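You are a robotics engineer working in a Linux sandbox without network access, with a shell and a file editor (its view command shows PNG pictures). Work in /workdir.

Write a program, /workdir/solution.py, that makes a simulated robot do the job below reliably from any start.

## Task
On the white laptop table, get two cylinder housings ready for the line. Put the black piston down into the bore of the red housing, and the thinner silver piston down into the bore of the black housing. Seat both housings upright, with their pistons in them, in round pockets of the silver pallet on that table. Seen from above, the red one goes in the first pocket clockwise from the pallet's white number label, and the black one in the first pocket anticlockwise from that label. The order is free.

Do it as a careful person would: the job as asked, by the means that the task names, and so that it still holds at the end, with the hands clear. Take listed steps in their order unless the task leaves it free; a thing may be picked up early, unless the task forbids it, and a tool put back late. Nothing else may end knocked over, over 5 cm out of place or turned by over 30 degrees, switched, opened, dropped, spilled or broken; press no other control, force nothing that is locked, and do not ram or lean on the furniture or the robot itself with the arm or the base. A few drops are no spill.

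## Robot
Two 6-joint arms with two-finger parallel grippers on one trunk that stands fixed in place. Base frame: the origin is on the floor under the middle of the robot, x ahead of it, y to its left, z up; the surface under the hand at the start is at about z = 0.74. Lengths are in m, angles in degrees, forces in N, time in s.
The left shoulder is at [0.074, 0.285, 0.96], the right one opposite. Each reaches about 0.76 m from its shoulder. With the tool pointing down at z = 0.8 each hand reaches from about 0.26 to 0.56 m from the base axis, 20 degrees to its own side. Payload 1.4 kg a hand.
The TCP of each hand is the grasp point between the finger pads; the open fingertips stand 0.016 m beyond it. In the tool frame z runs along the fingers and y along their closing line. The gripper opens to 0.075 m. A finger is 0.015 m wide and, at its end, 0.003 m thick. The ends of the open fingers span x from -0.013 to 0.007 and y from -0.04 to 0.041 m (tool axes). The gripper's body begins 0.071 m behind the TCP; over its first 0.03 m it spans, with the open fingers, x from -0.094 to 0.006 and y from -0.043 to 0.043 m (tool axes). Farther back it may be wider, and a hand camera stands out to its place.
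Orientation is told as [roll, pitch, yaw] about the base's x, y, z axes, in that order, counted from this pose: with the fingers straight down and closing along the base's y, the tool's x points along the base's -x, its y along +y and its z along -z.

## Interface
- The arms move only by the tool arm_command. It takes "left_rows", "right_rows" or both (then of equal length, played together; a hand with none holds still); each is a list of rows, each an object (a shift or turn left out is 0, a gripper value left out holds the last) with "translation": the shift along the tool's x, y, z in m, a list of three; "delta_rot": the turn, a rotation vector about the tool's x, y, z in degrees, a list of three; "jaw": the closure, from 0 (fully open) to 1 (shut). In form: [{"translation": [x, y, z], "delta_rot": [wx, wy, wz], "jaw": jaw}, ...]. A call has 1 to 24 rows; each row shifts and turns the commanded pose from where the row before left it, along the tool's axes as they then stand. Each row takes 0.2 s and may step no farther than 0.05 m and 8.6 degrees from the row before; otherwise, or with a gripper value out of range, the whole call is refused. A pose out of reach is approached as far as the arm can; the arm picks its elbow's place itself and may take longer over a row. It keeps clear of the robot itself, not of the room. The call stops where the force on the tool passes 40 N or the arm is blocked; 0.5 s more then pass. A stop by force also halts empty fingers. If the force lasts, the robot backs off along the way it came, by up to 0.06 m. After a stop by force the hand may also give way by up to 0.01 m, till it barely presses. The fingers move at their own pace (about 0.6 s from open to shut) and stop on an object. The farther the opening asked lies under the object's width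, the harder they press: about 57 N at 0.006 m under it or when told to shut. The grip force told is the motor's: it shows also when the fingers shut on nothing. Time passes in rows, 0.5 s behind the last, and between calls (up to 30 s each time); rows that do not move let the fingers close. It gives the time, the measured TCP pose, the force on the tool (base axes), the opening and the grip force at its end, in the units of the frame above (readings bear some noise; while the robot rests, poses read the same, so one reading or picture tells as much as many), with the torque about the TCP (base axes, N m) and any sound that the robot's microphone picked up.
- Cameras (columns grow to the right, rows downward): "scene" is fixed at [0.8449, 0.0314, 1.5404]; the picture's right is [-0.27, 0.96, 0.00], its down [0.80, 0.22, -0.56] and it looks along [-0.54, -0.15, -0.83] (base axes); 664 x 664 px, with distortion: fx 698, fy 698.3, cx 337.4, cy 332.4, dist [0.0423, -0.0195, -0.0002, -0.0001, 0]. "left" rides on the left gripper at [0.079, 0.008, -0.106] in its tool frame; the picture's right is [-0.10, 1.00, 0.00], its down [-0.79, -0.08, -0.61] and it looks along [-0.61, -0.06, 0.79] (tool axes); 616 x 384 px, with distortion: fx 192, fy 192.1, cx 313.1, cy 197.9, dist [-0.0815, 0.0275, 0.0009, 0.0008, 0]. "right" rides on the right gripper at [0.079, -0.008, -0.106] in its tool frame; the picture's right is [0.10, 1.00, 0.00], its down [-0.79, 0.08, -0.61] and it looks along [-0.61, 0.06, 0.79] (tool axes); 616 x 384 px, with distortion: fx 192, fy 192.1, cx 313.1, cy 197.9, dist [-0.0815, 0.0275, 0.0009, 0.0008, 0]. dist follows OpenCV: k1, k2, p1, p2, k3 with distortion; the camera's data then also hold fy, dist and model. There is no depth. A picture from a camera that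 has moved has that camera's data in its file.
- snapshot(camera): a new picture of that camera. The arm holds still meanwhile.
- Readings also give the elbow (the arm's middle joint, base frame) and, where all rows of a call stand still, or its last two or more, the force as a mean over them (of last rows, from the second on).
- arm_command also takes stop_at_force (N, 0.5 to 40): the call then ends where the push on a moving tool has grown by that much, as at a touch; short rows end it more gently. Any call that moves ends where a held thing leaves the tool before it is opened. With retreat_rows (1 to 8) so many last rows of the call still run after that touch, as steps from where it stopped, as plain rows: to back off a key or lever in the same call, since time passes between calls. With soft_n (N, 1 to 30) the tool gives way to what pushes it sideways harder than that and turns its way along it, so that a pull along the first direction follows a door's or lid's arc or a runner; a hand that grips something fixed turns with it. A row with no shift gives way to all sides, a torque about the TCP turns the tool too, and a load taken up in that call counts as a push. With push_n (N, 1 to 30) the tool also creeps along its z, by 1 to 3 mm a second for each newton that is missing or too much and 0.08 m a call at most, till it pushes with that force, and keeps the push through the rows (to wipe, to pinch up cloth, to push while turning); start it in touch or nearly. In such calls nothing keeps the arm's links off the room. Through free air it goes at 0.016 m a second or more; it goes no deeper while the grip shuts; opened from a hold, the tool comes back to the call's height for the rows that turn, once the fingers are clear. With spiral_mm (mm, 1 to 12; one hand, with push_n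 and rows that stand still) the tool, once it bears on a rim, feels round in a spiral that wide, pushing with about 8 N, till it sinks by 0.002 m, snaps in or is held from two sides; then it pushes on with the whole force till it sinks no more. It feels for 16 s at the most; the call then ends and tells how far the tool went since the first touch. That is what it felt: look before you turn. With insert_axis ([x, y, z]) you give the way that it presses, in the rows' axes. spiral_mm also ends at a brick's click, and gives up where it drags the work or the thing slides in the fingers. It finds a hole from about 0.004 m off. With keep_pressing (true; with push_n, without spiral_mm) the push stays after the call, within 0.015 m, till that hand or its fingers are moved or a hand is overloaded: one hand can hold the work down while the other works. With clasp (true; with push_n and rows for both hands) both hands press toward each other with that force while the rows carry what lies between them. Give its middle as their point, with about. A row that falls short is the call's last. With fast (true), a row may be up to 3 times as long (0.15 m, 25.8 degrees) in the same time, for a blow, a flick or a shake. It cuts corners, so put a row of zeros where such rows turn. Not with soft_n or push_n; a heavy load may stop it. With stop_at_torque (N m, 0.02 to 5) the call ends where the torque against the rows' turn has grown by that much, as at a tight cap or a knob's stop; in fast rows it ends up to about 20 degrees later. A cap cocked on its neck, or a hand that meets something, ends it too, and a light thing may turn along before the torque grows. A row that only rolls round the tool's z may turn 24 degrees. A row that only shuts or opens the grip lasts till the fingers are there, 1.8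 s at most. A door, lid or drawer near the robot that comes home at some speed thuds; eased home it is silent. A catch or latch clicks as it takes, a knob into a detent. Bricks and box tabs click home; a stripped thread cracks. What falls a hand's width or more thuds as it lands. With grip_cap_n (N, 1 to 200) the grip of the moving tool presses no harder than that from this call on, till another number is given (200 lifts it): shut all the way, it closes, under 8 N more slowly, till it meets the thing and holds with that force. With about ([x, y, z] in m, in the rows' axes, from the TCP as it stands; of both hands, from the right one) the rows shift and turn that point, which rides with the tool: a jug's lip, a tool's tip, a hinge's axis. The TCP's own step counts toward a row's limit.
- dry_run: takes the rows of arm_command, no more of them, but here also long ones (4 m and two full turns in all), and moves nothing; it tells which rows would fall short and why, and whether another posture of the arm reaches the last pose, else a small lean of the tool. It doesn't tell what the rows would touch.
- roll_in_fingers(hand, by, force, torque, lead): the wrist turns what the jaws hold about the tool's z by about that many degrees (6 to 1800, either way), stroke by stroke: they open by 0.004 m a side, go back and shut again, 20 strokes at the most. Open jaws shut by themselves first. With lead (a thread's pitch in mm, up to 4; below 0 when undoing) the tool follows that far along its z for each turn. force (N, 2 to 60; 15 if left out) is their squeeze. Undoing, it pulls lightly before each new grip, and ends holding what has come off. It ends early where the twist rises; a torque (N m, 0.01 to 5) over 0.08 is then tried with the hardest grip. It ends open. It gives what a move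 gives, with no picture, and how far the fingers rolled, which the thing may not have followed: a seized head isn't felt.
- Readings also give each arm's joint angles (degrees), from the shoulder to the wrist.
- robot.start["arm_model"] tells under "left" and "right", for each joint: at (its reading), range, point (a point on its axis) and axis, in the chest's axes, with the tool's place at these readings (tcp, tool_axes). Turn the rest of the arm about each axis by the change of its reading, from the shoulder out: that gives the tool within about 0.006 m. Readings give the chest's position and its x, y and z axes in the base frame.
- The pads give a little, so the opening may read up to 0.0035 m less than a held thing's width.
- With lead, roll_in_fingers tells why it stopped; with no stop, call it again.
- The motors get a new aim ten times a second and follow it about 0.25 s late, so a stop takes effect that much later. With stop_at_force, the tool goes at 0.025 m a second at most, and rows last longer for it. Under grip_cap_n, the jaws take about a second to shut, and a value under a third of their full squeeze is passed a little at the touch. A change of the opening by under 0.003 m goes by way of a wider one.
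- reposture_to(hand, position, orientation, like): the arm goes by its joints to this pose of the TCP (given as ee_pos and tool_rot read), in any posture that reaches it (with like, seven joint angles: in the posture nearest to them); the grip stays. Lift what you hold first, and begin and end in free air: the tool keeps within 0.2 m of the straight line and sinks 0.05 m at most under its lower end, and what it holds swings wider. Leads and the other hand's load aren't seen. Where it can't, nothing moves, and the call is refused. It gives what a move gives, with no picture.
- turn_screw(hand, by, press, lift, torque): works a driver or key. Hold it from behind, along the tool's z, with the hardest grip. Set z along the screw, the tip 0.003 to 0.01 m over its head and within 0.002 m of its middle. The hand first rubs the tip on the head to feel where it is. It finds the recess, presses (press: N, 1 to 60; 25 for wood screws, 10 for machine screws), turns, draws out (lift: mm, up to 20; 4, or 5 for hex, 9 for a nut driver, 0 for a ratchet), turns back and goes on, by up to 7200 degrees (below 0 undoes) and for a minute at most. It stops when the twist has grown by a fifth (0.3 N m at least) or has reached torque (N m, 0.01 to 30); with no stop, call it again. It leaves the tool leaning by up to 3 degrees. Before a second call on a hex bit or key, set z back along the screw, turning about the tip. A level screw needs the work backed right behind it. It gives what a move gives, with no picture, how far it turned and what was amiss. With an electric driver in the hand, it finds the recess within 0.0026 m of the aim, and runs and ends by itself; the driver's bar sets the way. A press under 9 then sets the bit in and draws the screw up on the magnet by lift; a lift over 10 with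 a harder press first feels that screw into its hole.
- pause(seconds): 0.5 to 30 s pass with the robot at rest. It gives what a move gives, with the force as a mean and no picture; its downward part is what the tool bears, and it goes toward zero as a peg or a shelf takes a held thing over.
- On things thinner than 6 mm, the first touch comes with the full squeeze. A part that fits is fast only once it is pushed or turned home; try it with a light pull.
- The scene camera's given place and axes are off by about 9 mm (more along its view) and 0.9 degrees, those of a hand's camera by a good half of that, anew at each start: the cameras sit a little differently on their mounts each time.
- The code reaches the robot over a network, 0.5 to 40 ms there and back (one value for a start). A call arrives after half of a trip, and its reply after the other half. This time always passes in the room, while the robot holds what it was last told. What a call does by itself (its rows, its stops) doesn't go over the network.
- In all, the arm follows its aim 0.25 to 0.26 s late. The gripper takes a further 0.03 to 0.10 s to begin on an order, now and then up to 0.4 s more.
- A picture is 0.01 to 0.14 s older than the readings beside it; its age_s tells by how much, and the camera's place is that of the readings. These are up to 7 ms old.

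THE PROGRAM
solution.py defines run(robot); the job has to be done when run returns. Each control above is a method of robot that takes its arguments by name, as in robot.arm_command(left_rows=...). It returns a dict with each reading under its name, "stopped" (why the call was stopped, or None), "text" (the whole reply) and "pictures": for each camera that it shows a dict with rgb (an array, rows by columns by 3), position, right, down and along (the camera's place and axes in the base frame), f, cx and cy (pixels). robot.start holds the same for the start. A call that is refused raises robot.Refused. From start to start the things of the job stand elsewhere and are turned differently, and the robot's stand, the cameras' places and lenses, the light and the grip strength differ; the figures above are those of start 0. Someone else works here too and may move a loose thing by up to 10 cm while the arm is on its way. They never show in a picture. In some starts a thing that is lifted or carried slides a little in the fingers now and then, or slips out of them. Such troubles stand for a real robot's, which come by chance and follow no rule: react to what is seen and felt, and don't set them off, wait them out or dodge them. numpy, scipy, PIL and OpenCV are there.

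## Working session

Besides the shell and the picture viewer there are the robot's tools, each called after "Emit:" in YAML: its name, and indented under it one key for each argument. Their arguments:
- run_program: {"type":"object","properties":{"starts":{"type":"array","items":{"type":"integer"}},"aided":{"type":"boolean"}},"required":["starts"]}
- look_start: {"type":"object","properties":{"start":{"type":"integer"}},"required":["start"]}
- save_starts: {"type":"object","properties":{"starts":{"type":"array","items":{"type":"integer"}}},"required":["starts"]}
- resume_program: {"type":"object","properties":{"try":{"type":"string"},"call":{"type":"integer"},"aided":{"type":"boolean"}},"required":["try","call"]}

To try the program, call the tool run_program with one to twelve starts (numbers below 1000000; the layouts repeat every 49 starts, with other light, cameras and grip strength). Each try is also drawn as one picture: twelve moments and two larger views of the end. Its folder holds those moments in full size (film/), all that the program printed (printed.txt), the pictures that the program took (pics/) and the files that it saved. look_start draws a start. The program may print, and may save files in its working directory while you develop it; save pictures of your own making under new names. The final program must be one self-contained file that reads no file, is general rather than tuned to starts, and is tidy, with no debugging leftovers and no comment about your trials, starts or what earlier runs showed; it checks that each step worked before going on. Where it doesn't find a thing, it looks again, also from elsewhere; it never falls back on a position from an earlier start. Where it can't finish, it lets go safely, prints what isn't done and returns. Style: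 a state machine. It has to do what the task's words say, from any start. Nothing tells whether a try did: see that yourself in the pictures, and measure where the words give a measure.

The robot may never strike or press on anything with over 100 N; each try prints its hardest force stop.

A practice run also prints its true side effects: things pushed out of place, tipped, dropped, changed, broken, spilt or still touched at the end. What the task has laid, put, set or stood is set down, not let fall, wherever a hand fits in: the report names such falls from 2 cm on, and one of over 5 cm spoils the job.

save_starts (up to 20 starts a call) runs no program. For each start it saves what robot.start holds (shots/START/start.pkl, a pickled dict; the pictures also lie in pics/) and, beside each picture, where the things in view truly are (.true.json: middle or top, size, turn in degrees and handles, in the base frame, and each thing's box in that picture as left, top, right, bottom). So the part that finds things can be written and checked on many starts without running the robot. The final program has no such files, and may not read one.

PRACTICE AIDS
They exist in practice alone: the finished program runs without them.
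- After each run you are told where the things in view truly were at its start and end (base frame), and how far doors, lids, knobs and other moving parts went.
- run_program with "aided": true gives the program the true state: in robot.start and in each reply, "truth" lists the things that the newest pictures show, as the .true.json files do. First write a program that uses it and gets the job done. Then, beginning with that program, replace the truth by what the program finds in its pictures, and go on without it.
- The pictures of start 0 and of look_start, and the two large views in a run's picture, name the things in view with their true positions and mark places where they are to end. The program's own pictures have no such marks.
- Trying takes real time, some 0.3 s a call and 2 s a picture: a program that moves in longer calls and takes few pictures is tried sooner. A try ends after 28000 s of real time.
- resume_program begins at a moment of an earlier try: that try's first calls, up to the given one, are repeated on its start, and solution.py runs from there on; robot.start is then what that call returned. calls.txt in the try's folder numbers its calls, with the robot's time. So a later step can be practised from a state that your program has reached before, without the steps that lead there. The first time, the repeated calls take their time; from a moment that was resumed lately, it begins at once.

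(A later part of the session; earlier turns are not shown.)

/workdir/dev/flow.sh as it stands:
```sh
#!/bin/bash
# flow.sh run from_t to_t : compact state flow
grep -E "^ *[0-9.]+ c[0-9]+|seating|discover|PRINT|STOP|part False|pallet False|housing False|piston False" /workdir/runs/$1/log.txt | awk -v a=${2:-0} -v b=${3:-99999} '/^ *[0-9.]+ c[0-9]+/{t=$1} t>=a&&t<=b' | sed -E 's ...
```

Emit:
run_program:
  starts: [29,30,37,39,40,41,45,47,43,46,17,42]
  aided: true

```text
start 29: the program ran to its end; ended at 219 s after 142 calls; force stops 0; side effects: none; picture: runs/023_start29/film.png
truly, at the start (base frame, m): large piston middle [0.683, -0.202, 0.752], turned -72.0 degrees; housing red top [0.675, -0.276, 0.743], turned 120.0 degrees; small piston middle [0.547, -0.356, 0.752], turned -124.0 degrees; housing black top [0.61, -0.344, 0.743], turned 53.0 degrees; large-bore housing middle [0.675, -0.276, 0.752], turned 110.0 degrees; fourth pocket of pallet 04 top [0.449, -0.05, 0.777], turned -34.0 degrees; small-bore housing middle [0.61, -0.344, 0.752], turned 147.0 degrees; second pocket of pallet 04 top [0.512, 0.042, 0.777], turned -34.0 degrees; carrier pallet middle [0.453, 0.016, 0.76], turned -34.0 degrees; network plug tab middle [0.379, -0.285, 0.765], turned to -0.0 degrees (shut 0.0, open 18.0); network plug middle [0.379, -0.285, 0.754], turned -137.0 degrees; laptop middle [0.263, -0.448, 0.752], turned -137.0 degrees; laptop lid middle [0.394, -0.588, 0.869], turned to 125.1 degrees (shut 0.0, open 135.0); network lead middle [0.549, -0.116, 0.745]; large-bore housing middle [0.552, -0.41, 0.752], turned 135.0 degrees
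truly, at the end (base frame, m): large piston middle [0.449, -0.05, 0.792], turned -34.0 degrees; housing red top [0.448, -0.05, 0.78], turned 139.0 degrees; small piston middle [0.511, 0.042, 0.792], turned -75.0 degrees; housing black top [0.511, 0.042, 0.78], turned 95.0 degrees; large-bore housing middle [0.448, -0.05, 0.789], turned 129.0 degrees; fourth pocket of pallet 04 top [0.449, -0.05, 0.777], turned -34.0 degrees; small-bore housing middle [0.511, 0.042, 0.789], turned -171.0 degrees; second pocket of pallet 04 top [0.512, 0.042, 0.777], turned -34.0 degrees; laptop lid middle [0.394, -0.588, 0.869], turned to 125.1 degrees (shut 0.0, open 135.0); laptop middle [0.263, -0.448, 0.752], turned -137.0 degrees; network plug tab middle [0.379, -0.285, 0.765], turned to -0.0 degrees (shut 0.0, open 18.0); network plug middle [0.379, -0.285, 0.754], turned -137.0 degrees
truly, parts that move: network plug tab turns from 0 (shut) to 18 (open) degrees: -0 at the start, -0 to -0 on the way, -0 at the end; laptop lid turns from 0 (shut) to 135 (open) degrees: 125.1 at the start, 125.1 to 125.1 on the way, 125.1 at the end; air pressure knob turns from 0 (shut) to 240 (open) degrees: 180 at the start, 180 to 180 on the way, 180 at the end
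Done: both housings are in their pockets, each with its piston.

start 30: the program ran to its end; ended at 232 s after 134 calls; force stops 0; side effects: none; picture: runs/023_start30/film.png
truly, at the start (base frame, m): large piston middle [0.659, -0.168, 0.752], turned -75.0 degrees; housing red top [0.62, -0.207, 0.743], turned 36.0 degrees; small piston middle [0.592, -0.265, 0.752], turned 42.0 degrees; housing black top [0.525, -0.175, 0.743], turned -82.0 degrees; large-bore housing middle [0.62, -0.207, 0.752], turned 26.0 degrees; fourth pocket of pallet 04 top [0.481, 0.034, 0.777], turned 8.0 degrees; small-bore housing middle [0.525, -0.175, 0.752], turned 12.0 degrees; second pocket of pallet 04 top [0.466, 0.144, 0.777], turned 8.0 degrees; carrier pallet middle [0.44, 0.085, 0.76], turned 8.0 degrees; network plug middle [0.379, -0.214, 0.754], turned -137.0 degrees; laptop middle [0.263, -0.378, 0.752], turned -137.0 degrees; laptop lid middle [0.394, -0.518, 0.869], turned to 125.1 degrees (shut 0.0, open 135.0); network lead middle [0.549, -0.046, 0.745]; large-bore housing middle [0.552, -0.339, 0.752], turned 135.0 degrees
truly, at the end (base frame, m): large piston middle [0.481, 0.037, 0.792], turned -55.0 degrees; housing red top [0.482, 0.036, 0.78], turned 65.0 degrees; small piston middle [0.469, 0.146, 0.792], turned 111.0 degrees; housing black top [0.469, 0.146, 0.78], turned -28.0 degrees; large-bore housing middle [0.482, 0.036, 0.789], turned 55.0 degrees; fourth pocket of pallet 04 top [0.482, 0.037, 0.777], turned 7.0 degrees; small-bore housing middle [0.469, 0.146, 0.789], turned 66.0 degrees; second pocket of pallet 04 top [0.469, 0.147, 0.777], turned 7.0 degrees; laptop lid middle [0.394, -0.518, 0.869], turned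 to 125.1 degrees (shut 0.0, open 135.0); laptop middle [0.263, -0.378, 0.752], turned -137.0 degrees; network plug middle [0.379, -0.214, 0.754], turned -137.0 degrees
truly, parts that move: laptop lid turns from 0 (shut) to 135 (open) degrees: 125.1 at the start, 125.1 to 125.1 on the way, 125.1 at the end; air pressure knob turns from 0 (shut) to 240 (open) degrees: 180 at the start, 180 to 180 on the way, 180 at the end; pressure needle turns from 0 (shut) to 240 (open) degrees: 180.1 at the start, 180.1 to 180.1 on the way, 180.1 at the end
Done: both housings are in their pockets, each with its piston.

start 37: the program ran to its end; ended at 247 s after 147 calls; force stops 0; side effects: none; picture: runs/023_start37/film.png
truly, at the start (base frame, m): large piston middle [0.598, -0.219, 0.752], turned -113.0 degrees; housing red top [0.502, -0.321, 0.743], turned -73.0 degrees; small piston middle [0.413, -0.338, 0.752], turned 108.0 degrees; housing black top [0.336, -0.22, 0.743], turned 26.0 degrees; large-bore housing middle [0.502, -0.321, 0.752], turned -83.0 degrees; fourth pocket of pallet 04 top [0.246, 0.074, 0.777], turned -134.0 degrees; small-bore housing middle [0.336, -0.22, 0.752], turned 120.0 degrees; second pocket of pallet 04 top [0.327, -0.003, 0.777], turned -134.0 degrees; network plug tab middle [0.273, -0.25, 0.765], turned to -0.0 degrees (shut 0.0, open 18.0); network plug middle [0.273, -0.25, 0.754], turned -137.0 degrees; laptop lid middle [0.288, -0.553, 0.869], turned to 125.1 degrees (shut 0.0, open 135.0); laptop middle [0.157, -0.413, 0.752], turned -137.0 degrees; large-bore housing middle [0.445, -0.375, 0.752], turned 135.0 degrees; carrier pallet middle [0.31, 0.06, 0.76], turned -134.0 degrees; network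 lead middle [0.443, -0.081, 0.745]
truly, at the end (base frame, m): large piston middle [0.246, 0.075, 0.792], turned -39.0 degrees; housing red top [0.246, 0.075, 0.78], turned 13.0 degrees; small piston middle [0.326, -0.003, 0.792], turned 166.0 degrees; housing black top [0.326, -0.003, 0.78], turned 107.0 degrees; large-bore housing middle [0.246, 0.075, 0.789], turned 3.0 degrees; fourth pocket of pallet 04 top [0.247, 0.074, 0.777], turned -134.0 degrees; small-bore housing middle [0.326, -0.003, 0.789], turned -159.0 degrees; second pocket of pallet 04 top [0.327, -0.002, 0.777], turned -134.0 degrees; laptop lid middle [0.288, -0.553, 0.869], turned to 125.1 degrees (shut 0.0, open 135.0); laptop middle [0.157, -0.413, 0.752], turned -137.0 degrees; network plug tab middle [0.273, -0.25, 0.765], turned to -0.0 degrees (shut 0.0, open 18.0); network plug middle [0.273, -0.25, 0.754], turned -137.0 degrees; large-bore housing middle [0.445, -0.375, 0.752], turned 135.0 degrees
truly, parts that move: network plug tab turns from 0 (shut) to 18 (open) degrees: -0 at the start, -0 to -0 on the way, -0 at the end; laptop lid turns from 0 (shut) to 135 (open) degrees: 125.1 at the start, 125.1 to 125.1 on the way, 125.1 at the end; air pressure knob turns from 0 (shut) to 240 (open) degrees: 180 at the start, 180 to 180 on the way, 180 at the end
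Done: both housings are in their pockets, each with its piston.

start 39: the program ran to its end; ended at 222 s after 132 calls; force stops 0; side effects: none; picture: runs/023_start39/film.png
truly, at the start (base frame, m): large piston middle [0.672, -0.223, 0.752], turned -2.0 degrees; housing red top [0.534, -0.227, 0.743], turned -63.0 degrees; small piston middle [0.511, -0.327, 0.752], turned -142.0 degrees; housing black top [0.369, -0.217, 0.743], turned 74.0 degrees; large-bore housing middle [0.534, -0.227, 0.752], turned -73.0 degrees; fourth pocket of pallet 04 top [0.385, 0.018, 0.777], turned 134.0 degrees; small-bore housing middle [0.369, -0.217, 0.752], turned 168.0 degrees; second pocket of pallet 04 top [0.304, -0.059, 0.777], turned 134.0 degrees; network plug tab middle [0.308, -0.285, 0.765], turned to -0.0 degrees (shut 0.0, open 18.0); network plug middle [0.309, -0.285, 0.754], turned -137.0 degrees; carrier pallet middle [0.368, -0.045, 0.76], turned 134.0 degrees; large-bore housing middle [0.481, -0.41, 0.752], turned 135.0 degrees; laptop lid middle [0.323, -0.588, 0.869], turned to 125.1 degrees (shut 0.0, open 135.0); laptop middle [0.192, -0.448, 0.752], turned -137.0 degrees; network lead middle [0.479, -0.116, 0.746]; paper sheet middle [0.721, -0.371, 0.74]
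truly, at the end (base frame, m): large piston middle [0.383, 0.017, 0.792], turned 41.0 degrees; housing red top [0.384, 0.018, 0.78], turned -30.0 degrees; small piston middle [0.305, -0.059, 0.792], turned -91.0 degrees; housing black top [0.304, -0.059, 0.78], turned 103.0 degrees; large-bore housing middle [0.384, 0.018, 0.789], turned -40.0 degrees; fourth pocket of pallet 04 top [0.385, 0.018, 0.777], turned 134.0 degrees; small-bore housing middle [0.304, -0.059, 0.789], turned -163.0 degrees; second pocket of pallet 04 top [0.304, -0.059, 0.777], turned 134.0 degrees; laptop lid middle [0.323, -0.589, 0.868], turned to 125.2 degrees (shut 0.0, open 135.0); laptop middle [0.193, -0.448, 0.752], turned -137.0 degrees; network plug tab middle [0.309, -0.286, 0.765], turned to -0.0 degrees (shut 0.0, open 18.0); network plug middle [0.309, -0.285, 0.754], turned -137.0 degrees; large-bore housing middle [0.481, -0.41, 0.752], turned 135.0 degrees
truly, parts that move: network plug tab turns from 0 (shut) to 18 (open) degrees: -0 at the start, -0 to -0 on the way, -0 at the end; laptop lid turns from 0 (shut) to 135 (open) degrees: 125.1 at the start, 125.1 to 125.2 on the way, 125.2 at the end; air pressure knob turns from 0 (shut) to 240 (open) degrees: 180 at the start, 180 to 180 on the way, 180 at the end
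Done: both housings are in their pockets, each with its piston.

start 40: the program ran to its end; ended at 228 s after 144 calls; force stops 0; side effects: none; picture: runs/023_start40/film.png
truly, at the start (base frame, m): large piston middle [0.617, -0.307, 0.752], turned -141.0 degrees; housing red top [0.638, -0.143, 0.743], turned 14.0 degrees; small piston middle [0.585, -0.261, 0.752], turned 42.0 degrees; housing black top [0.568, -0.329, 0.743], turned 22.0 degrees; large-bore housing middle [0.638, -0.143, 0.752], turned 4.0 degrees; fourth pocket of pallet 04 top [0.364, 0.111, 0.777], turned -161.0 degrees; small-bore housing middle [0.568, -0.329, 0.752], turned 116.0 degrees; second pocket of pallet 04 top [0.4, 0.006, 0.777], turned -161.0 degrees; network plug tab middle [0.344, -0.25, 0.765], turned to -0.0 degrees (shut 0.0, open 18.0); network plug middle [0.344, -0.25, 0.754], turned -137.0 degrees; carrier pallet middle [0.414, 0.069, 0.76], turned -161.0 degrees; laptop middle [0.228, -0.413, 0.752], turned -137.0 degrees; network lead middle [0.514, -0.081, 0.745]; large-bore housing middle [0.516, -0.375, 0.752], turned 135.0 degrees; laptop lid middle [0.358, -0.553, 0.869], turned to 125.1 degrees (shut 0.0, open 135.0)
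truly, at the end (base frame, m): large piston middle [0.364, 0.111, 0.792], turned -91.0 degrees; housing red top [0.364, 0.111, 0.78], turned 64.0 degrees; small piston middle [0.399, 0.006, 0.792], turned 85.0 degrees; housing black top [0.399, 0.006, 0.78], turned 65.0 degrees; large-bore housing middle [0.364, 0.111, 0.789], turned 54.0 degrees; fourth pocket of pallet 04 top [0.364, 0.111, 0.777], turned -161.0 degrees; small-bore housing middle [0.399, 0.006, 0.789], turned 159.0 degrees; second pocket of pallet 04 top [0.4, 0.006, 0.777], turned -161.0 degrees; laptop lid middle [0.358, -0.553, 0.869], turned to 125.1 degrees (shut 0.0, open 135.0); laptop middle [0.228, -0.413, 0.752], turned -137.0 degrees; network plug tab middle [0.344, -0.25, 0.765], turned to -0.0 degrees (shut 0.0, open 18.0); network plug middle [0.344, -0.25, 0.754], turned -137.0 degrees
truly, parts that move: network plug tab turns from 0 (shut) to 18 (open) degrees: -0 at the start, -0 to -0 on the way, -0 at the end; laptop lid turns from 0 (shut) to 135 (open) degrees: 125.1 at the start, 125.1 to 125.1 on the way, 125.1 at the end; air pressure knob turns from 0 (shut) to 240 (open) degrees: 180 at the start, 180 to 180 on the way, 180 at the end
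Done: both housings are in their pockets, each with its piston.

start 41: the program ran to its end; ended at 244 s after 154 calls; force stops 0; side effects: none; picture: runs/023_start41/film.png
truly, at the start (base frame, m): large piston middle [0.7, -0.181, 0.752], turned 85.0 degrees; housing red top [0.61, -0.229, 0.743], turned 83.0 degrees; small piston middle [0.536, -0.201, 0.752], turned -98.0 degrees; housing black top [0.49, -0.17, 0.743], turned 119.0 degrees; large-bore housing middle [0.61, -0.229, 0.752], turned 73.0 degrees; fourth pocket of pallet 04 top [0.345, 0.035, 0.777], turned 162.0 degrees; small-bore housing middle [0.49, -0.17, 0.752], turned -147.0 degrees; second pocket of pallet 04 top [0.311, -0.071, 0.777], turned 162.0 degrees; network plug tab middle [0.379, -0.215, 0.765], turned to -0.0 degrees (shut 0.0, open 18.0); carrier pallet middle [0.36, -0.029, 0.76], turned 162.0 degrees; network plug middle [0.379, -0.214, 0.754], turned -137.0 degrees; laptop middle [0.263, -0.378, 0.752], turned -137.0 degrees; laptop lid middle [0.394, -0.518, 0.869], turned to 125.1 degrees (shut 0.0, open 135.0); large-bore housing middle [0.552, -0.339, 0.752], turned 135.0 degrees; network lead middle [0.549, -0.046, 0.745]
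truly, at the end (base frame, m): large piston middle [0.345, 0.034, 0.792], turned 116.0 degrees; housing red top [0.345, 0.034, 0.78], turned 135.0 degrees; small piston middle [0.312, -0.071, 0.792], turned -52.0 degrees; housing black top [0.311, -0.071, 0.78], turned 153.0 degrees; large-bore housing middle [0.345, 0.034, 0.789], turned 125.0 degrees; fourth pocket of pallet 04 top [0.345, 0.035, 0.777], turned 162.0 degrees; small-bore housing middle [0.311, -0.071, 0.789], turned -113.0 degrees; second pocket of pallet 04 top [0.311, -0.071, 0.777], turned 162.0 degrees; laptop lid middle [0.394, -0.518, 0.869], turned to 125.1 degrees (shut 0.0, open 135.0); laptop middle [0.263, -0.378, 0.752], turned -137.0 degrees; network plug tab middle [0.379, -0.215, 0.765], turned to -0.0 degrees (shut 0.0, open 18.0)
truly, parts that move: network plug tab turns from 0 (shut) to 18 (open) degrees: -0 at the start, -0 to -0 on the way, -0 at the end; laptop lid turns from 0 (shut) to 135 (open) degrees: 125.1 at the start, 125.1 to 125.1 on the way, 125.1 at the end; air pressure knob turns from 0 (shut) to 240 (open) degrees: 180 at the start, 180 to 180 on the way, 180 at the end
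Done: both housings are in their pockets, each with its piston.

start 45: the program ran to its end; ended at 196 s after 127 calls; force stops 0; side effects: none; picture: runs/023_start45/film.png
truly, at the start (base frame, m): large piston middle [0.651, -0.262, 0.752], turned 15.0 degrees; housing red top [0.507, -0.299, 0.743], turned 141.0 degrees; small piston middle [0.588, -0.329, 0.752], turned 89.0 degrees; housing black top [0.52, -0.205, 0.743], turned -109.0 degrees; large-bore housing middle [0.507, -0.299, 0.752], turned 131.0 degrees; fourth pocket of pallet 04 top [0.381, -0.166, 0.777], turned -45.0 degrees; small-bore housing middle [0.52, -0.205, 0.752], turned -15.0 degrees; second pocket of pallet 04 top [0.46, -0.088, 0.777], turned -45.0 degrees; carrier pallet middle [0.397, -0.103, 0.76], turned -45.0 degrees; network plug tab middle [0.379, -0.285, 0.765], turned to -0.0 degrees (shut 0.0, open 18.0); network plug middle [0.379, -0.285, 0.754], turned -137.0 degrees; laptop middle [0.263, -0.448, 0.752], turned -137.0 degrees; laptop lid middle [0.394, -0.588, 0.869], turned to 125.1 degrees (shut 0.0, open 135.0); network lead middle [0.549, -0.116, 0.745]; large-bore housing middle [0.552, -0.41, 0.752], turned 135.0 degrees
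truly, at the end (base frame, m): large piston middle [0.38, -0.167, 0.792], turned 33.0 degrees; housing red top [0.38, -0.166, 0.78], turned 164.0 degrees; small piston middle [0.459, -0.088, 0.792], turned 120.0 degrees; housing black top [0.459, -0.088, 0.78], turned -94.0 degrees; large-bore housing middle [0.38, -0.166, 0.789], turned 154.0 degrees; fourth pocket of pallet 04 top [0.381, -0.166, 0.777], turned -45.0 degrees; small-bore housing middle [0.459, -0.088, 0.789], turned 0.0 degrees; second pocket of pallet 04 top [0.46, -0.088, 0.777], turned -45.0 degrees; laptop lid middle [0.394, -0.588, 0.869], turned to 125.1 degrees (shut 0.0, open 135.0); laptop middle [0.263, -0.448, 0.752], turned -137.0 degrees; network plug tab middle [0.379, -0.285, 0.765], turned to -0.0 degrees (shut 0.0, open 18.0); network plug middle [0.379, -0.285, 0.754], turned -137.0 degrees
truly, parts that move: network plug tab turns from 0 (shut) to 18 (open) degrees: -0 at the start, -0 to -0 on the way, -0 at the end; laptop lid turns from 0 (shut) to 135 (open) degrees: 125.1 at the start, 125.1 to 125.1 on the way, 125.1 at the end; air pressure knob turns from 0 (shut) to 240 (open) degrees: 180 at the start, 180 to 180 on the way, 180 at the end
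Done: both housings are in their pockets, each with its piston.

start 47: the program ran to its end; ended at 344 s after 193 calls; force stops 0; side effects: none; picture: runs/023_start47/film.png
truly, at the start (base frame, m): large piston middle [0.624, -0.069, 0.752], turned -151.0 degrees; housing red top [0.637, -0.152, 0.743], turned 170.0 degrees; small piston middle [0.438, -0.416, 0.752], turned -40.0 degrees; housing black top [0.468, -0.095, 0.743], turned -85.0 degrees; large-bore housing middle [0.637, -0.152, 0.752], turned 160.0 degrees; fourth pocket of pallet 04 top [0.405, 0.142, 0.777], turned 134.0 degrees; small-bore housing middle [0.468, -0.095, 0.752], turned 9.0 degrees; second pocket of pallet 04 top [0.325, 0.065, 0.777], turned 134.0 degrees; carrier pallet middle [0.388, 0.078, 0.76], turned 134.0 degrees; network plug tab middle [0.308, -0.215, 0.765], turned to -0.0 degrees (shut 0.0, open 18.0); network plug middle [0.309, -0.214, 0.754], turned -137.0 degrees; network lead middle [0.479, -0.046, 0.745]; laptop middle [0.192, -0.378, 0.752], turned -137.0 degrees; large-bore housing middle [0.481, -0.339, 0.752], turned 135.0 degrees; laptop lid middle [0.323, -0.518, 0.869], turned to 125.1 degrees (shut 0.0, open 135.0)
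truly, at the end (base frame, m): large piston middle [0.406, 0.143, 0.792], turned -106.0 degrees; housing red top [0.406, 0.142, 0.78], turned -135.0 degrees; small piston middle [0.324, 0.065, 0.792], turned 63.0 degrees; housing black top [0.324, 0.065, 0.78], turned -66.0 degrees; large-bore housing middle [0.406, 0.142, 0.789], turned -145.0 degrees; fourth pocket of pallet 04 top [0.405, 0.142, 0.777], turned 134.0 degrees; small-bore housing middle [0.324, 0.065, 0.789], turned 28.0 degrees; second pocket of pallet 04 top [0.325, 0.065, 0.777], turned 134.0 degrees; laptop lid middle [0.323, -0.518, 0.869], turned to 125.1 degrees (shut 0.0, open 135.0); laptop middle [0.192, -0.378, 0.752], turned -137.0 degrees; network plug tab middle [0.308, -0.215, 0.765], turned to -0.0 degrees (shut 0.0, open 18.0); network plug middle [0.309, -0.214, 0.754], turned -137.0 degrees; large-bore housing middle [0.481, -0.34, 0.752], turned 135.0 degrees
truly, parts that move: network plug tab turns from 0 (shut) to 18 (open) degrees: -0 at the start, -0 to -0 on the way, -0 at the end; laptop lid turns from 0 (shut) to 135 (open) degrees: 125.1 at the start, 125.1 to 125.1 on the way, 125.1 at the end; air pressure knob turns from 0 (shut) to 240 (open) degrees: 180 at the start, 180 to 180 on the way, 180 at the end
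the red housing is not seated
Done: both housings are in their pockets, each with its piston.

start 43: the program ran to its end; ended at 286 s after 148 calls; force stops 0; side effects: none; picture: runs/023_start43/film.png
truly, at the start (base frame, m): large piston middle [0.681, -0.257, 0.752], turned 155.0 degrees; housing red top [0.59, -0.295, 0.743], turned 39.0 degrees; small piston middle [0.518, -0.48, 0.752], turned -155.0 degrees; housing black top [0.459, -0.245, 0.743], turned -116.0 degrees; large-bore housing middle [0.59, -0.295, 0.752], turned 29.0 degrees; fourth pocket of pallet 04 top [0.415, 0.091, 0.777], turned 130.0 degrees; small-bore housing middle [0.459, -0.245, 0.752], turned -22.0 degrees; second pocket of pallet 04 top [0.33, 0.02, 0.777], turned 130.0 degrees; network plug tab middle [0.379, -0.285, 0.765], turned to -0.0 degrees (shut 0.0, open 18.0); network plug middle [0.379, -0.285, 0.754], turned -137.0 degrees; carrier pallet middle [0.394, 0.029, 0.76], turned 130.0 degrees; laptop middle [0.263, -0.448, 0.752], turned -137.0 degrees; laptop lid middle [0.394, -0.588, 0.869], turned to 125.1 degrees (shut 0.0, open 135.0); large-bore housing middle [0.552, -0.41, 0.752], turned 135.0 degrees; network lead middle [0.549, -0.116, 0.745]; charging lead middle [0.405, -0.689, 0.745]
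truly, at the end (base frame, m): large piston middle [0.415, 0.09, 0.792], turned -165.0 degrees; housing red top [0.416, 0.09, 0.78], turned 84.0 degrees; small piston middle [0.329, 0.02, 0.792], turned -178.0 degrees; housing black top [0.329, 0.02, 0.78], turned -55.0 degrees; large-bore housing middle [0.416, 0.09, 0.789], turned 74.0 degrees; fourth pocket of pallet 04 top [0.415, 0.091, 0.777], turned 130.0 degrees; small-bore housing middle [0.329, 0.02, 0.789], turned 39.0 degrees; second pocket of pallet 04 top [0.33, 0.02, 0.777], turned 130.0 degrees; laptop lid middle [0.394, -0.588, 0.869], turned to 125.1 degrees (shut 0.0, open 135.0); laptop middle [0.263, -0.448, 0.752], turned -137.0 degrees; network plug tab middle [0.379, -0.285, 0.765], turned to -0.0 degrees (shut 0.0, open 18.0); network plug middle [0.379, -0.285, 0.754], turned -137.0 degrees
truly, parts that move: network plug tab turns from 0 (shut) to 18 (open) degrees: -0 at the start, -0 to -0 on the way, -0 at the end; laptop lid turns from 0 (shut) to 135 (open) degrees: 125.1 at the start, 125.1 to 125.1 on the way, 125.1 at the end; air pressure knob turns from 0 (shut) to 240 (open) degrees: 180 at the start, 180 to 180 on the way, 180 at the end
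Done: both housings are in their pockets, each with its piston.

start 46: the program ran to its end; ended at 555 s after 236 calls; force stops 0; side effects: none; picture: runs/023_start46/film.png
truly, at the start (base frame, m): large piston middle [0.709, -0.217, 0.752], turned 174.0 degrees; housing red top [0.621, -0.339, 0.743], turned 120.0 degrees; small piston middle [0.519, -0.481, 0.752], turned 96.0 degrees; housing black top [0.377, -0.189, 0.743], turned 161.0 degrees; large-bore housing middle [0.621, -0.339, 0.752], turned 110.0 degrees; fourth pocket of pallet 04 top [0.437, 0.091, 0.777], turned 171.0 degrees; small-bore housing middle [0.377, -0.189, 0.752], turned -105.0 degrees; second pocket of pallet 04 top [0.419, -0.018, 0.777], turned 171.0 degrees; network plug tab middle [0.379, -0.285, 0.765], turned to -0.0 degrees (shut 0.0, open 18.0); network plug middle [0.379, -0.285, 0.754], turned -137.0 degrees; carrier pallet middle [0.462, 0.03, 0.76], turned 171.0 degrees; laptop middle [0.263, -0.448, 0.752], turned -137.0 degrees; laptop lid middle [0.394, -0.588, 0.869], turned to 125.1 degrees (shut 0.0, open 135.0); network lead middle [0.549, -0.116, 0.745]; large-bore housing middle [0.552, -0.41, 0.752], turned 135.0 degrees
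truly, at the end (base frame, m): large piston middle [0.437, 0.09, 0.792], turned -149.0 degrees; housing red top [0.437, 0.09, 0.78], turned 168.0 degrees; small piston middle [0.419, -0.018, 0.792], turned -155.0 degrees; housing black top [0.418, -0.019, 0.78], turned 126.0 degrees; large-bore housing middle [0.437, 0.09, 0.789], turned 158.0 degrees; fourth pocket of pallet 04 top [0.437, 0.091, 0.777], turned 171.0 degrees; small-bore housing middle [0.418, -0.019, 0.789], turned -140.0 degrees; second pocket of pallet 04 top [0.419, -0.018, 0.777], turned 171.0 degrees; laptop lid middle [0.394, -0.588, 0.869], turned to 125.1 degrees (shut 0.0, open 135.0); laptop middle [0.263, -0.448, 0.752], turned -137.0 degrees; network plug tab middle [0.379, -0.285, 0.765], turned to -0.0 degrees (shut 0.0, open 18.0); network plug middle [0.379, -0.285, 0.754], turned -137.0 degrees
truly, parts that move: network plug tab turns from 0 (shut) to 18 (open) degrees: -0 at the start, -0 to -0 on the way, -0 at the end; laptop lid turns from 0 (shut) to 135 (open) degrees: 125.1 at the start, 125.1 to 125.1 on the way, 125.1 at the end; air pressure knob turns from 0 (shut) to 240 (open) degrees: 180 at the start, 180 to 180 on the way, 180 at the end
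the black housing is not seated
Done: both housings are in their pockets, each with its piston.

start 17: the program ran to its end; ended at 654 s after 223 calls; force stops 0; side effects: none; picture: runs/023_start17/film.png
truly, at the start (base frame, m): large piston middle [0.618, -0.303, 0.752], turned 169.0 degrees; housing red top [0.524, -0.284, 0.743], turned 147.0 degrees; small piston middle [0.477, -0.419, 0.752], turned -40.0 degrees; housing black top [0.464, -0.256, 0.743], turned -4.0 degrees; large-bore housing middle [0.524, -0.284, 0.752], turned 137.0 degrees; fourth pocket of pallet 04 top [0.343, -0.027, 0.777], turned -93.0 degrees; small-bore housing middle [0.464, -0.256, 0.752], turned 90.0 degrees; second pocket of pallet 04 top [0.453, -0.033, 0.777], turned -93.0 degrees; laptop lid middle [0.358, -0.553, 0.869], turned to 125.1 degrees (shut 0.0, open 135.0); laptop middle [0.228, -0.413, 0.752], turned -137.0 degrees; carrier pallet middle [0.4, 0.004, 0.76], turned -93.0 degrees; network plug tab middle [0.344, -0.25, 0.765], turned to -0.0 degrees (shut 0.0, open 18.0); network plug middle [0.344, -0.25, 0.754], turned -137.0 degrees; charging plug middle [0.235, -0.597, 0.752], turned -137.0 degrees; large-bore housing middle [0.516, -0.375, 0.752], turned 135.0 degrees; network lead middle [0.514, -0.081, 0.745]
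truly, at the end (base frame, m): large piston middle [0.344, -0.028, 0.792], turned -145.0 degrees; housing red top [0.344, -0.028, 0.78], turned -169.0 degrees; small piston middle [0.442, -0.466, 0.752], turned -36.0 degrees; housing black top [0.456, -0.031, 0.78], turned 25.0 degrees; large-bore housing middle [0.344, -0.028, 0.789], turned -179.0 degrees; fourth pocket of pallet 04 top [0.344, -0.027, 0.777], turned -92.0 degrees; small-bore housing middle [0.456, -0.031, 0.789], turned 119.0 degrees; second pocket of pallet 04 top [0.455, -0.031, 0.777], turned -92.0 degrees; laptop lid middle [0.358, -0.553, 0.869], turned to 125.1 degrees (shut 0.0, open 135.0); laptop middle [0.228, -0.413, 0.752], turned -137.0 degrees; network plug tab middle [0.344, -0.25, 0.765], turned to -0.0 degrees (shut 0.0, open 18.0); network plug middle [0.344, -0.25, 0.754], turned -137.0 degrees; charging plug middle [0.235, -0.597, 0.752], turned -137.0 degrees
truly, parts that move: laptop lid turns from 0 (shut) to 135 (open) degrees: 125.1 at the start, 125.1 to 125.1 on the way, 125.1 at the end; network plug tab turns from 0 (shut) to 18 (open) degrees: -0 at the start, -0 to -0 on the way, -0 at the end; air pressure knob turns from 0 (shut) to 240 (open) degrees: 180 at the start, 180 to 180 on the way, 180 at the end
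Not done: the silver piston is not in its place.

start 42: the program ran to its end; ended at 485 s after 239 calls; force stops 0; side effects: none; picture: runs/023_start42/film.png
truly, at the start (base frame, m): large piston middle [0.726, -0.059, 0.752], turned -19.0 degrees; housing red top [0.646, -0.111, 0.743], turned -135.0 degrees; small piston middle [0.52, -0.387, 0.752], turned 127.0 degrees; housing black top [0.588, -0.289, 0.743], turned 161.0 degrees; large-bore housing middle [0.646, -0.111, 0.752], turned -145.0 degrees; fourth pocket of pallet 04 top [0.441, 0.016, 0.777], turned -47.0 degrees; small-bore housing middle [0.588, -0.289, 0.752], turned -106.0 degrees; second pocket of pallet 04 top [0.522, 0.092, 0.777], turned -47.0 degrees; network plug tab middle [0.379, -0.215, 0.765], turned to -0.0 degrees (shut 0.0, open 18.0); network plug middle [0.379, -0.214, 0.754], turned -137.0 degrees; laptop middle [0.263, -0.378, 0.752], turned -137.0 degrees; laptop lid middle [0.394, -0.518, 0.869], turned to 125.1 degrees (shut 0.0, open 135.0); large-bore housing middle [0.552, -0.339, 0.752], turned 135.0 degrees; network lead middle [0.549, -0.046, 0.745]; carrier pallet middle [0.458, 0.079, 0.76], turned -47.0 degrees
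truly, at the end (base frame, m): large piston middle [0.446, 0.019, 0.792], turned -25.0 degrees; housing red top [0.446, 0.018, 0.78], turned -116.0 degrees; small piston middle [0.525, 0.097, 0.792], turned -157.0 degrees; housing black top [0.525, 0.097, 0.78], turned -159.0 degrees; large-bore housing middle [0.446, 0.018, 0.789], turned -126.0 degrees; fourth pocket of pallet 04 top [0.447, 0.018, 0.777], turned -45.0 degrees; small-bore housing middle [0.525, 0.097, 0.789], turned -65.0 degrees; second pocket of pallet 04 top [0.525, 0.097, 0.777], turned -45.0 degrees; laptop lid middle [0.394, -0.518, 0.869], turned to 125.1 degrees (shut 0.0, open 135.0); laptop middle [0.263, -0.378, 0.752], turned -137.0 degrees; network plug tab middle [0.379, -0.215, 0.765], turned to -0.0 degrees (shut 0.0, open 18.0); network plug middle [0.379, -0.214, 0.754], turned -137.0 degrees
truly, parts that move: network plug tab turns from 0 (shut) to 18 (open) degrees: -0 at the start, -0 to -0 on the way, -0 at the end; laptop lid turns from 0 (shut) to 135 (open) degrees: 125.1 at the start, 125.1 to 125.1 on the way, 125.1 at the end; air pressure knob turns from 0 (shut) to 240 (open) degrees: 180 at the start, 180 to 180 on the way, 180 at the end
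Done: both housings are in their pockets, each with its piston.
```

```bash
cd /workdir/dev; for s in 17 46 42 47; do echo == $s; ./flow.sh 023_start$s | cut -c1-2600; done; cat mv.py; python mv.py 023 2>&1 | tail -20
```

```text
== 17
0 survey None r|disc True [524.2 -287.6 740. ] 0|disc True [464.4 -259.7 740. ] 0|disc True [516.4 -378.9 740. ] 0|disc True [617.8 -307.4 740. ] 0|disc no|8 choose None r|8 calibrate bh r|54 choose bh r|54 approach bh r|67 grip bh r|70 lift bh r|73 carry bh r|76 align bh r|86 land bh r|87 slide bh r|96 inspect bh r|seating 0.62 TRUE [1. 0. 12.] t0|98 choose bh r|98 approach rh r|112 grip rh r|115 lift rh r|117 carry rh r|122 align rh r|132 land rh r|133 slide rh r|140 inspect rh r|seating 0.72 TRUE [0. 0. 12.] t0|142 choose rh r|142 search sp r|disc no|151 search sp r|disc no|160 search sp r|disc no|171 search sp r|disc no|186 search sp r|disc True [474.9 -429. 740. ] 0|198 choose sp r|198 examine sp r|207 choose sp r|207 approach sp r|254 grip sp r|262 examine sp r|part False |270 search sp r|disc no|276 search sp r|disc no|284 search sp r|disc no|292 search sp r|disc no|306 search sp r|disc no|317 search sp r|disc no|317 search sp r|disc no|329 search sp r|disc True [447.5 -463. 740. ] 0|340 choose sp r|340 examine sp r|357 choose sp r|357 approach bp r|400 grip bp r|403 lift bp r|405 carry bp r|411 align bp r|415 land bp r|417 slide bp r|425 inspect bp r|seating 0.68 TRUE [0. -1. 12.] t0|426 choose bp r|426 search sp r|disc no|459 search sp r|disc True [657.6 -427.3 740. ] 0|469 choose sp r|469 approach sp r|483 choose sp r|483 examine sp r|487 choose sp r|487 approach sp r|part False |493 search sp r|disc no|498 search sp r|disc no|506 search sp r|disc no|517 search sp r|disc no|528 search sp r|disc no|528 search sp r|disc no|528 search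 sp r|disc no|540 search sp r|disc True [273.3 -197.9 740. ] 0|550 choose sp r|565 calibrate sp l|581 choose sp l|581 approach sp l|part False |595 search sp l|disc True [654.4 -414.4 740. ] 0|599 choose sp l|620 approach sp r|629 choose sp r|629 approach sp r|part False |638 give_up sp r|638 choose sp r|638 inspect bh r|seating 0.63 TRUE [1. 0. 12.] t0|644 choose bh r|644 finish None r|PRINT Not done: the sp is not in its place.|
== 46
0 survey None r|disc True [613.5 -349.5 740. ] 0|disc True [368.9 -200.9 740. ] 0|disc True [547. -420.5 740. ] 0|disc True [700.5 -227.3 740. ] 0|disc True [514.7 -490.7 740. ] 0|8 choose None r|8 calibrate rh r|51 choose rh r|51 approach rh r|65 grip rh r|68 lift rh r|70 carry rh r|77 align rh r|81 land rh r|83 slide rh r|90 inspect rh r|seating 0.69 TRUE [1. 0. 12.] t0|91 choose rh r|91 approach bh r|105 grip bh r|108 lift bh r|110 carry bh r|113 align bh r|119 land bh r|121 slide bh r|128 inspect bh r|seating -0.96 TRUE [0. 2. 15.] t8|PRINT the bh is not seated|130 choose bh r|130 approach bh r|142 grip bh r|145 lift bh r|147 carry bh r|151 align bh r|158 land bh r|160 slide bh r|167 inspect bh r|seating 0.57 TRUE [1. 0. 12.] t0|169 choose bh r|169 approach bp r|185 grip bp r|188 lift bp r|190 carry bp r|196 align bp r|203 land bp r|205 slide bp r|212 inspect bp r|seating 0.67 TRUE [0. -1. 12.] t0|214 choose bp r|214 examine sp r|226 choose sp r|226 approach sp r|part False |265 search sp r|disc no|265 search sp r|disc True [494.4 -494.3 740. ] 0|279 choose sp r|279 examine sp r|287 choose sp r|287 approach sp r|part False |326 search sp r|disc True [514.8 -490.7 740. ] 0|335 choose sp r|335 examine sp r|part False |351 search sp r|disc no|357 search sp r|disc True [494. -493.9 740. ] 0|367 choose sp r|367 examine sp r|377 choose sp r|377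 approach sp r|423 grip sp r|430 examine sp r|part False |438 search sp r|disc no|444 search sp r|disc no|451 search sp r|disc no|458 search sp r|disc no|469 search sp r|disc no|480 search sp r|disc no|480 search sp r|disc True [553.5 -533. 740. ] 0|492 choose sp r|492 examine sp r|499 choose sp r|499 approach sp r|513 grip sp r|516 lift sp r|519 carry sp r|526 align sp r|529 land sp r|531 slide sp r|538 inspect sp r|seating 0.51 TRUE [-1. -1. 12.] t0|540 choose sp r|540 inspect bp r|seating 0.67 TRUE [0. -1. 12.] t0|544 choose bp r|544 finish None r|PRINT Done: both hs are in their pockets, each with its p.|
== 42
0 survey None r|disc True [639.6 -106. 740. ] 0|disc True [584.7 -283.9 740. ] 0|disc True [548.9 -334. 740. ] 0|disc True [719.5 -53.4 740. ] 0|disc True [518.5 -381. 740. ] 0|6 choose None r|6 calibrate bh r|59 choose bh r|59 approach bh r|part False |71 search bh r|disc True [599.4 -234.5 740. ] 0|71 choose bh r|71 approach bh r|87 grip bh r|90 lift bh r|93 carry bh r|97 align bh r|101 land bh r|103 slide bh r|110 inspect bh r|seating 0.98 TRUE [1. 0. 12.] t0|111 choose bh r|111 approach rh r|125 grip rh r|128 lift rh r|130 carry rh r|130 put_aside rh r|140 choose rh r|140 approach rh r|151 grip rh r|154 lift rh r|156 carry rh r|159 align rh r|167 land rh r|168 slide rh r|175 inspect rh r|seating 0.68 TRUE [0. 0. 12.] t0|177 choose rh r|177 examine sp r|188 choose sp r|188 approach sp r|235 grip sp r|238 lift sp r|241 carry sp r|241 put_aside sp r|252 choose sp r|252 approach sp r|part False |277 search sp r|disc True [351. -20.1 740. ] 0|277 choose sp r|277 approach sp r|part False |300 search sp r|disc True [345.5 -24.1 740. ] 0|303 choose sp r|303 approach sp r|part False |325 search sp r|disc no|333 search sp r|disc no|347 search sp r|disc no|360 search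 sp r|disc no|372 search sp r|disc True [345.5 -24.7 740. ] 0|381 choose sp r|381 approach sp r|399 grip sp r|402 lift sp r|404 carry sp r|407 align sp r|413 land sp r|415 slide sp r|422 inspect sp r|seating 0.95 TRUE [0. -1. 12.] t0|424 choose sp r|424 examine bp r|430 choose bp r|430 approach bp r|444 grip bp r|447 lift bp r|449 carry bp r|453 align bp r|458 land bp r|459 slide bp r|467 inspect bp r|seating 0.88 TRUE [-1. 0. 12.] t0|469 choose bp r|469 inspect sp r|seating 0.94 TRUE [0. 0. 12.] t0|473 choose sp r|473 finish None r|PRINT Done: both hs are in their pockets, each with its p.|
== 47
0 survey None r|disc True [634.3 -158.3 740. ] 0|disc True [465.5 -100.6 740. ] 0|disc True [480. -344.7 740. ] 0|disc True [621. -74.6 740. ] 0|disc True [436.7 -420.9 740. ] 0|7 choose None r|7 calibrate rh r|47 choose rh r|47 approach rh r|61 grip rh r|64 lift rh r|66 carry rh r|71 align rh r|77 land rh r|79 slide rh r|87 inspect rh r|seating 0.64 TRUE [0. 0. 12.] t0|88 choose rh r|88 approach bh r|101 grip bh r|104 lift bh r|106 carry bh r|109 align bh r|119 land bh r|121 slide bh r|129 inspect bh r|seating 0.49 TRUE [0. 0. 12.] t0|130 choose bh r|130 approach bp r|145 grip bp r|148 lift bp r|150 carry bp r|154 align bp r|156 land bp r|158 slide bp r|166 inspect bp r|seating -0.47 TRUE [0. 0. 14.] t6|seating -0.88 TRUE [0. 0. 14.] t6|PRINT the rh is not seated|170 choose bp r|170 approach rh r|186 grip rh r|190 lift rh r|192 carry rh r|194 align rh r|196 land rh r|198 slide rh r|206 inspect rh r|seating 0.62 TRUE [1. 0. 12.] t0|207 choose rh r|207 examine sp r|221 choose sp r|221 approach sp r|269 grip sp r|272 lift sp r|276 carry sp r|276 put_aside sp r|287 choose sp r|287 approach sp r|300 grip sp r|303 lift sp r|306 carry sp r|310 align sp r|312 land sp r|314 slide sp r|326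 inspect sp r|seating 0.44 TRUE [-1. 0. 12.] t0|328 choose sp r|328 inspect bp r|seating 0.64 TRUE [1. 0. 12.] t0|331 choose bp r|331 finish None r|PRINT Done: both hs are in their pockets, each with its p.|
from viz import *
import glob
n=0
for f in sorted(glob.glob('/workdir/runs/0[12]*/log.pkl')):
    r=f.split('/')[3];L=[l for l in looks(r) if l.get('truth')]
    if not L or 'state' not in L[0]: continue
    n+=1
    for p in PARTS:
        first=None
        for l in L:
            if l.get('part')==str(p) and l['state'] in('lift','align'): break
            t=true_part(l,p)
            if not t or t['centre'][2]>.8: continue
            c=np.array(t['centre'])
            if first is None: first=c
            elif length(c-first)>.025 and p!=SILVER_HOUSING:
                s=np.array([.06,-.3]);print(r,p,l['state'],l['part'],first[:2],(c-first)[:2],f'd{length(c-first):.3f} r {length(first[:2]-s):.3f}->{length(c[:2]-s):.3f}');break
print(n)
017_start44 black piston approach silver piston [ 0.55 -0.27] [0.06 0.06] d0.086 r 0.495->0.562
017_start48 black piston approach black piston [ 0.72 -0.1 ] [-0.01 -0.04] d0.043 r 0.692->0.675
018_start17 silver piston approach silver piston [ 0.48 -0.42] [ 0.07 -0.06] d0.091 r 0.434->0.518
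018_start43 red housing approach red housing [ 0.59 -0.29] [-0.06 -0.  ] d0.057 r 0.530->0.473
018_start47 silver piston examine silver piston [ 0.44 -0.42] [-0.06 -0.04] d0.076 r 0.395->0.354
018_start8 red housing approach red housing [ 0.58 -0.28] [0.02 0.09] d0.092 r 0.520->0.551
020_start17 silver piston approach silver piston [ 0.48 -0.42] [ 0.07 -0.07] d0.097 r 0.434->0.520
020_start7 red housing approach red housing [ 0.71 -0.18] [0.04 0.06] d0.068 r 0.657->0.705
021_start11 silver piston approach silver piston [ 0.52 -0.23] [-0.04 -0.07] d0.082 r 0.465->0.416
021_start22 red housing approach red housing [ 0.51 -0.32] [0.06 0.  ] d0.056 r 0.453->0.509
021_start23 red housing approach red housing [ 0.55 -0.23] [0.06 0.04] d0.066 r 0.497->0.559
022_start25 black piston approach black piston [ 0.66 -0.15] [0.03 0.06] d0.067 r 0.622->0.668
022_start27 red housing approach red housing [ 0.64 -0.31] [-0.05 -0.01] d0.052 r 0.581->0.530
022_start34 red housing approach red housing [ 0.6  -0.32] [-0.03 -0.05] d0.062 r 0.542->0.515
023_start17 silver piston approach silver piston [ 0.48 -0.42] [-0.03 -0.05] d0.059 r 0.434->0.417
023_start29 red housing approach black housing [ 0.68 -0.28] [-0.05  0.06] d0.079 r 0.615->0.575
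023_start40 red housing approach red housing [ 0.64 -0.14] [-0.03 -0.06] d0.072 r 0.599->0.553
023_start42 black housing approach black housing [ 0.59 -0.29] [0.02 0.05] d0.054 r 0.528->0.549
023_start46 silver piston approach silver piston [ 0.52 -0.48] [ 0.06 -0.04] d0.073 r 0.493->0.564
68
```

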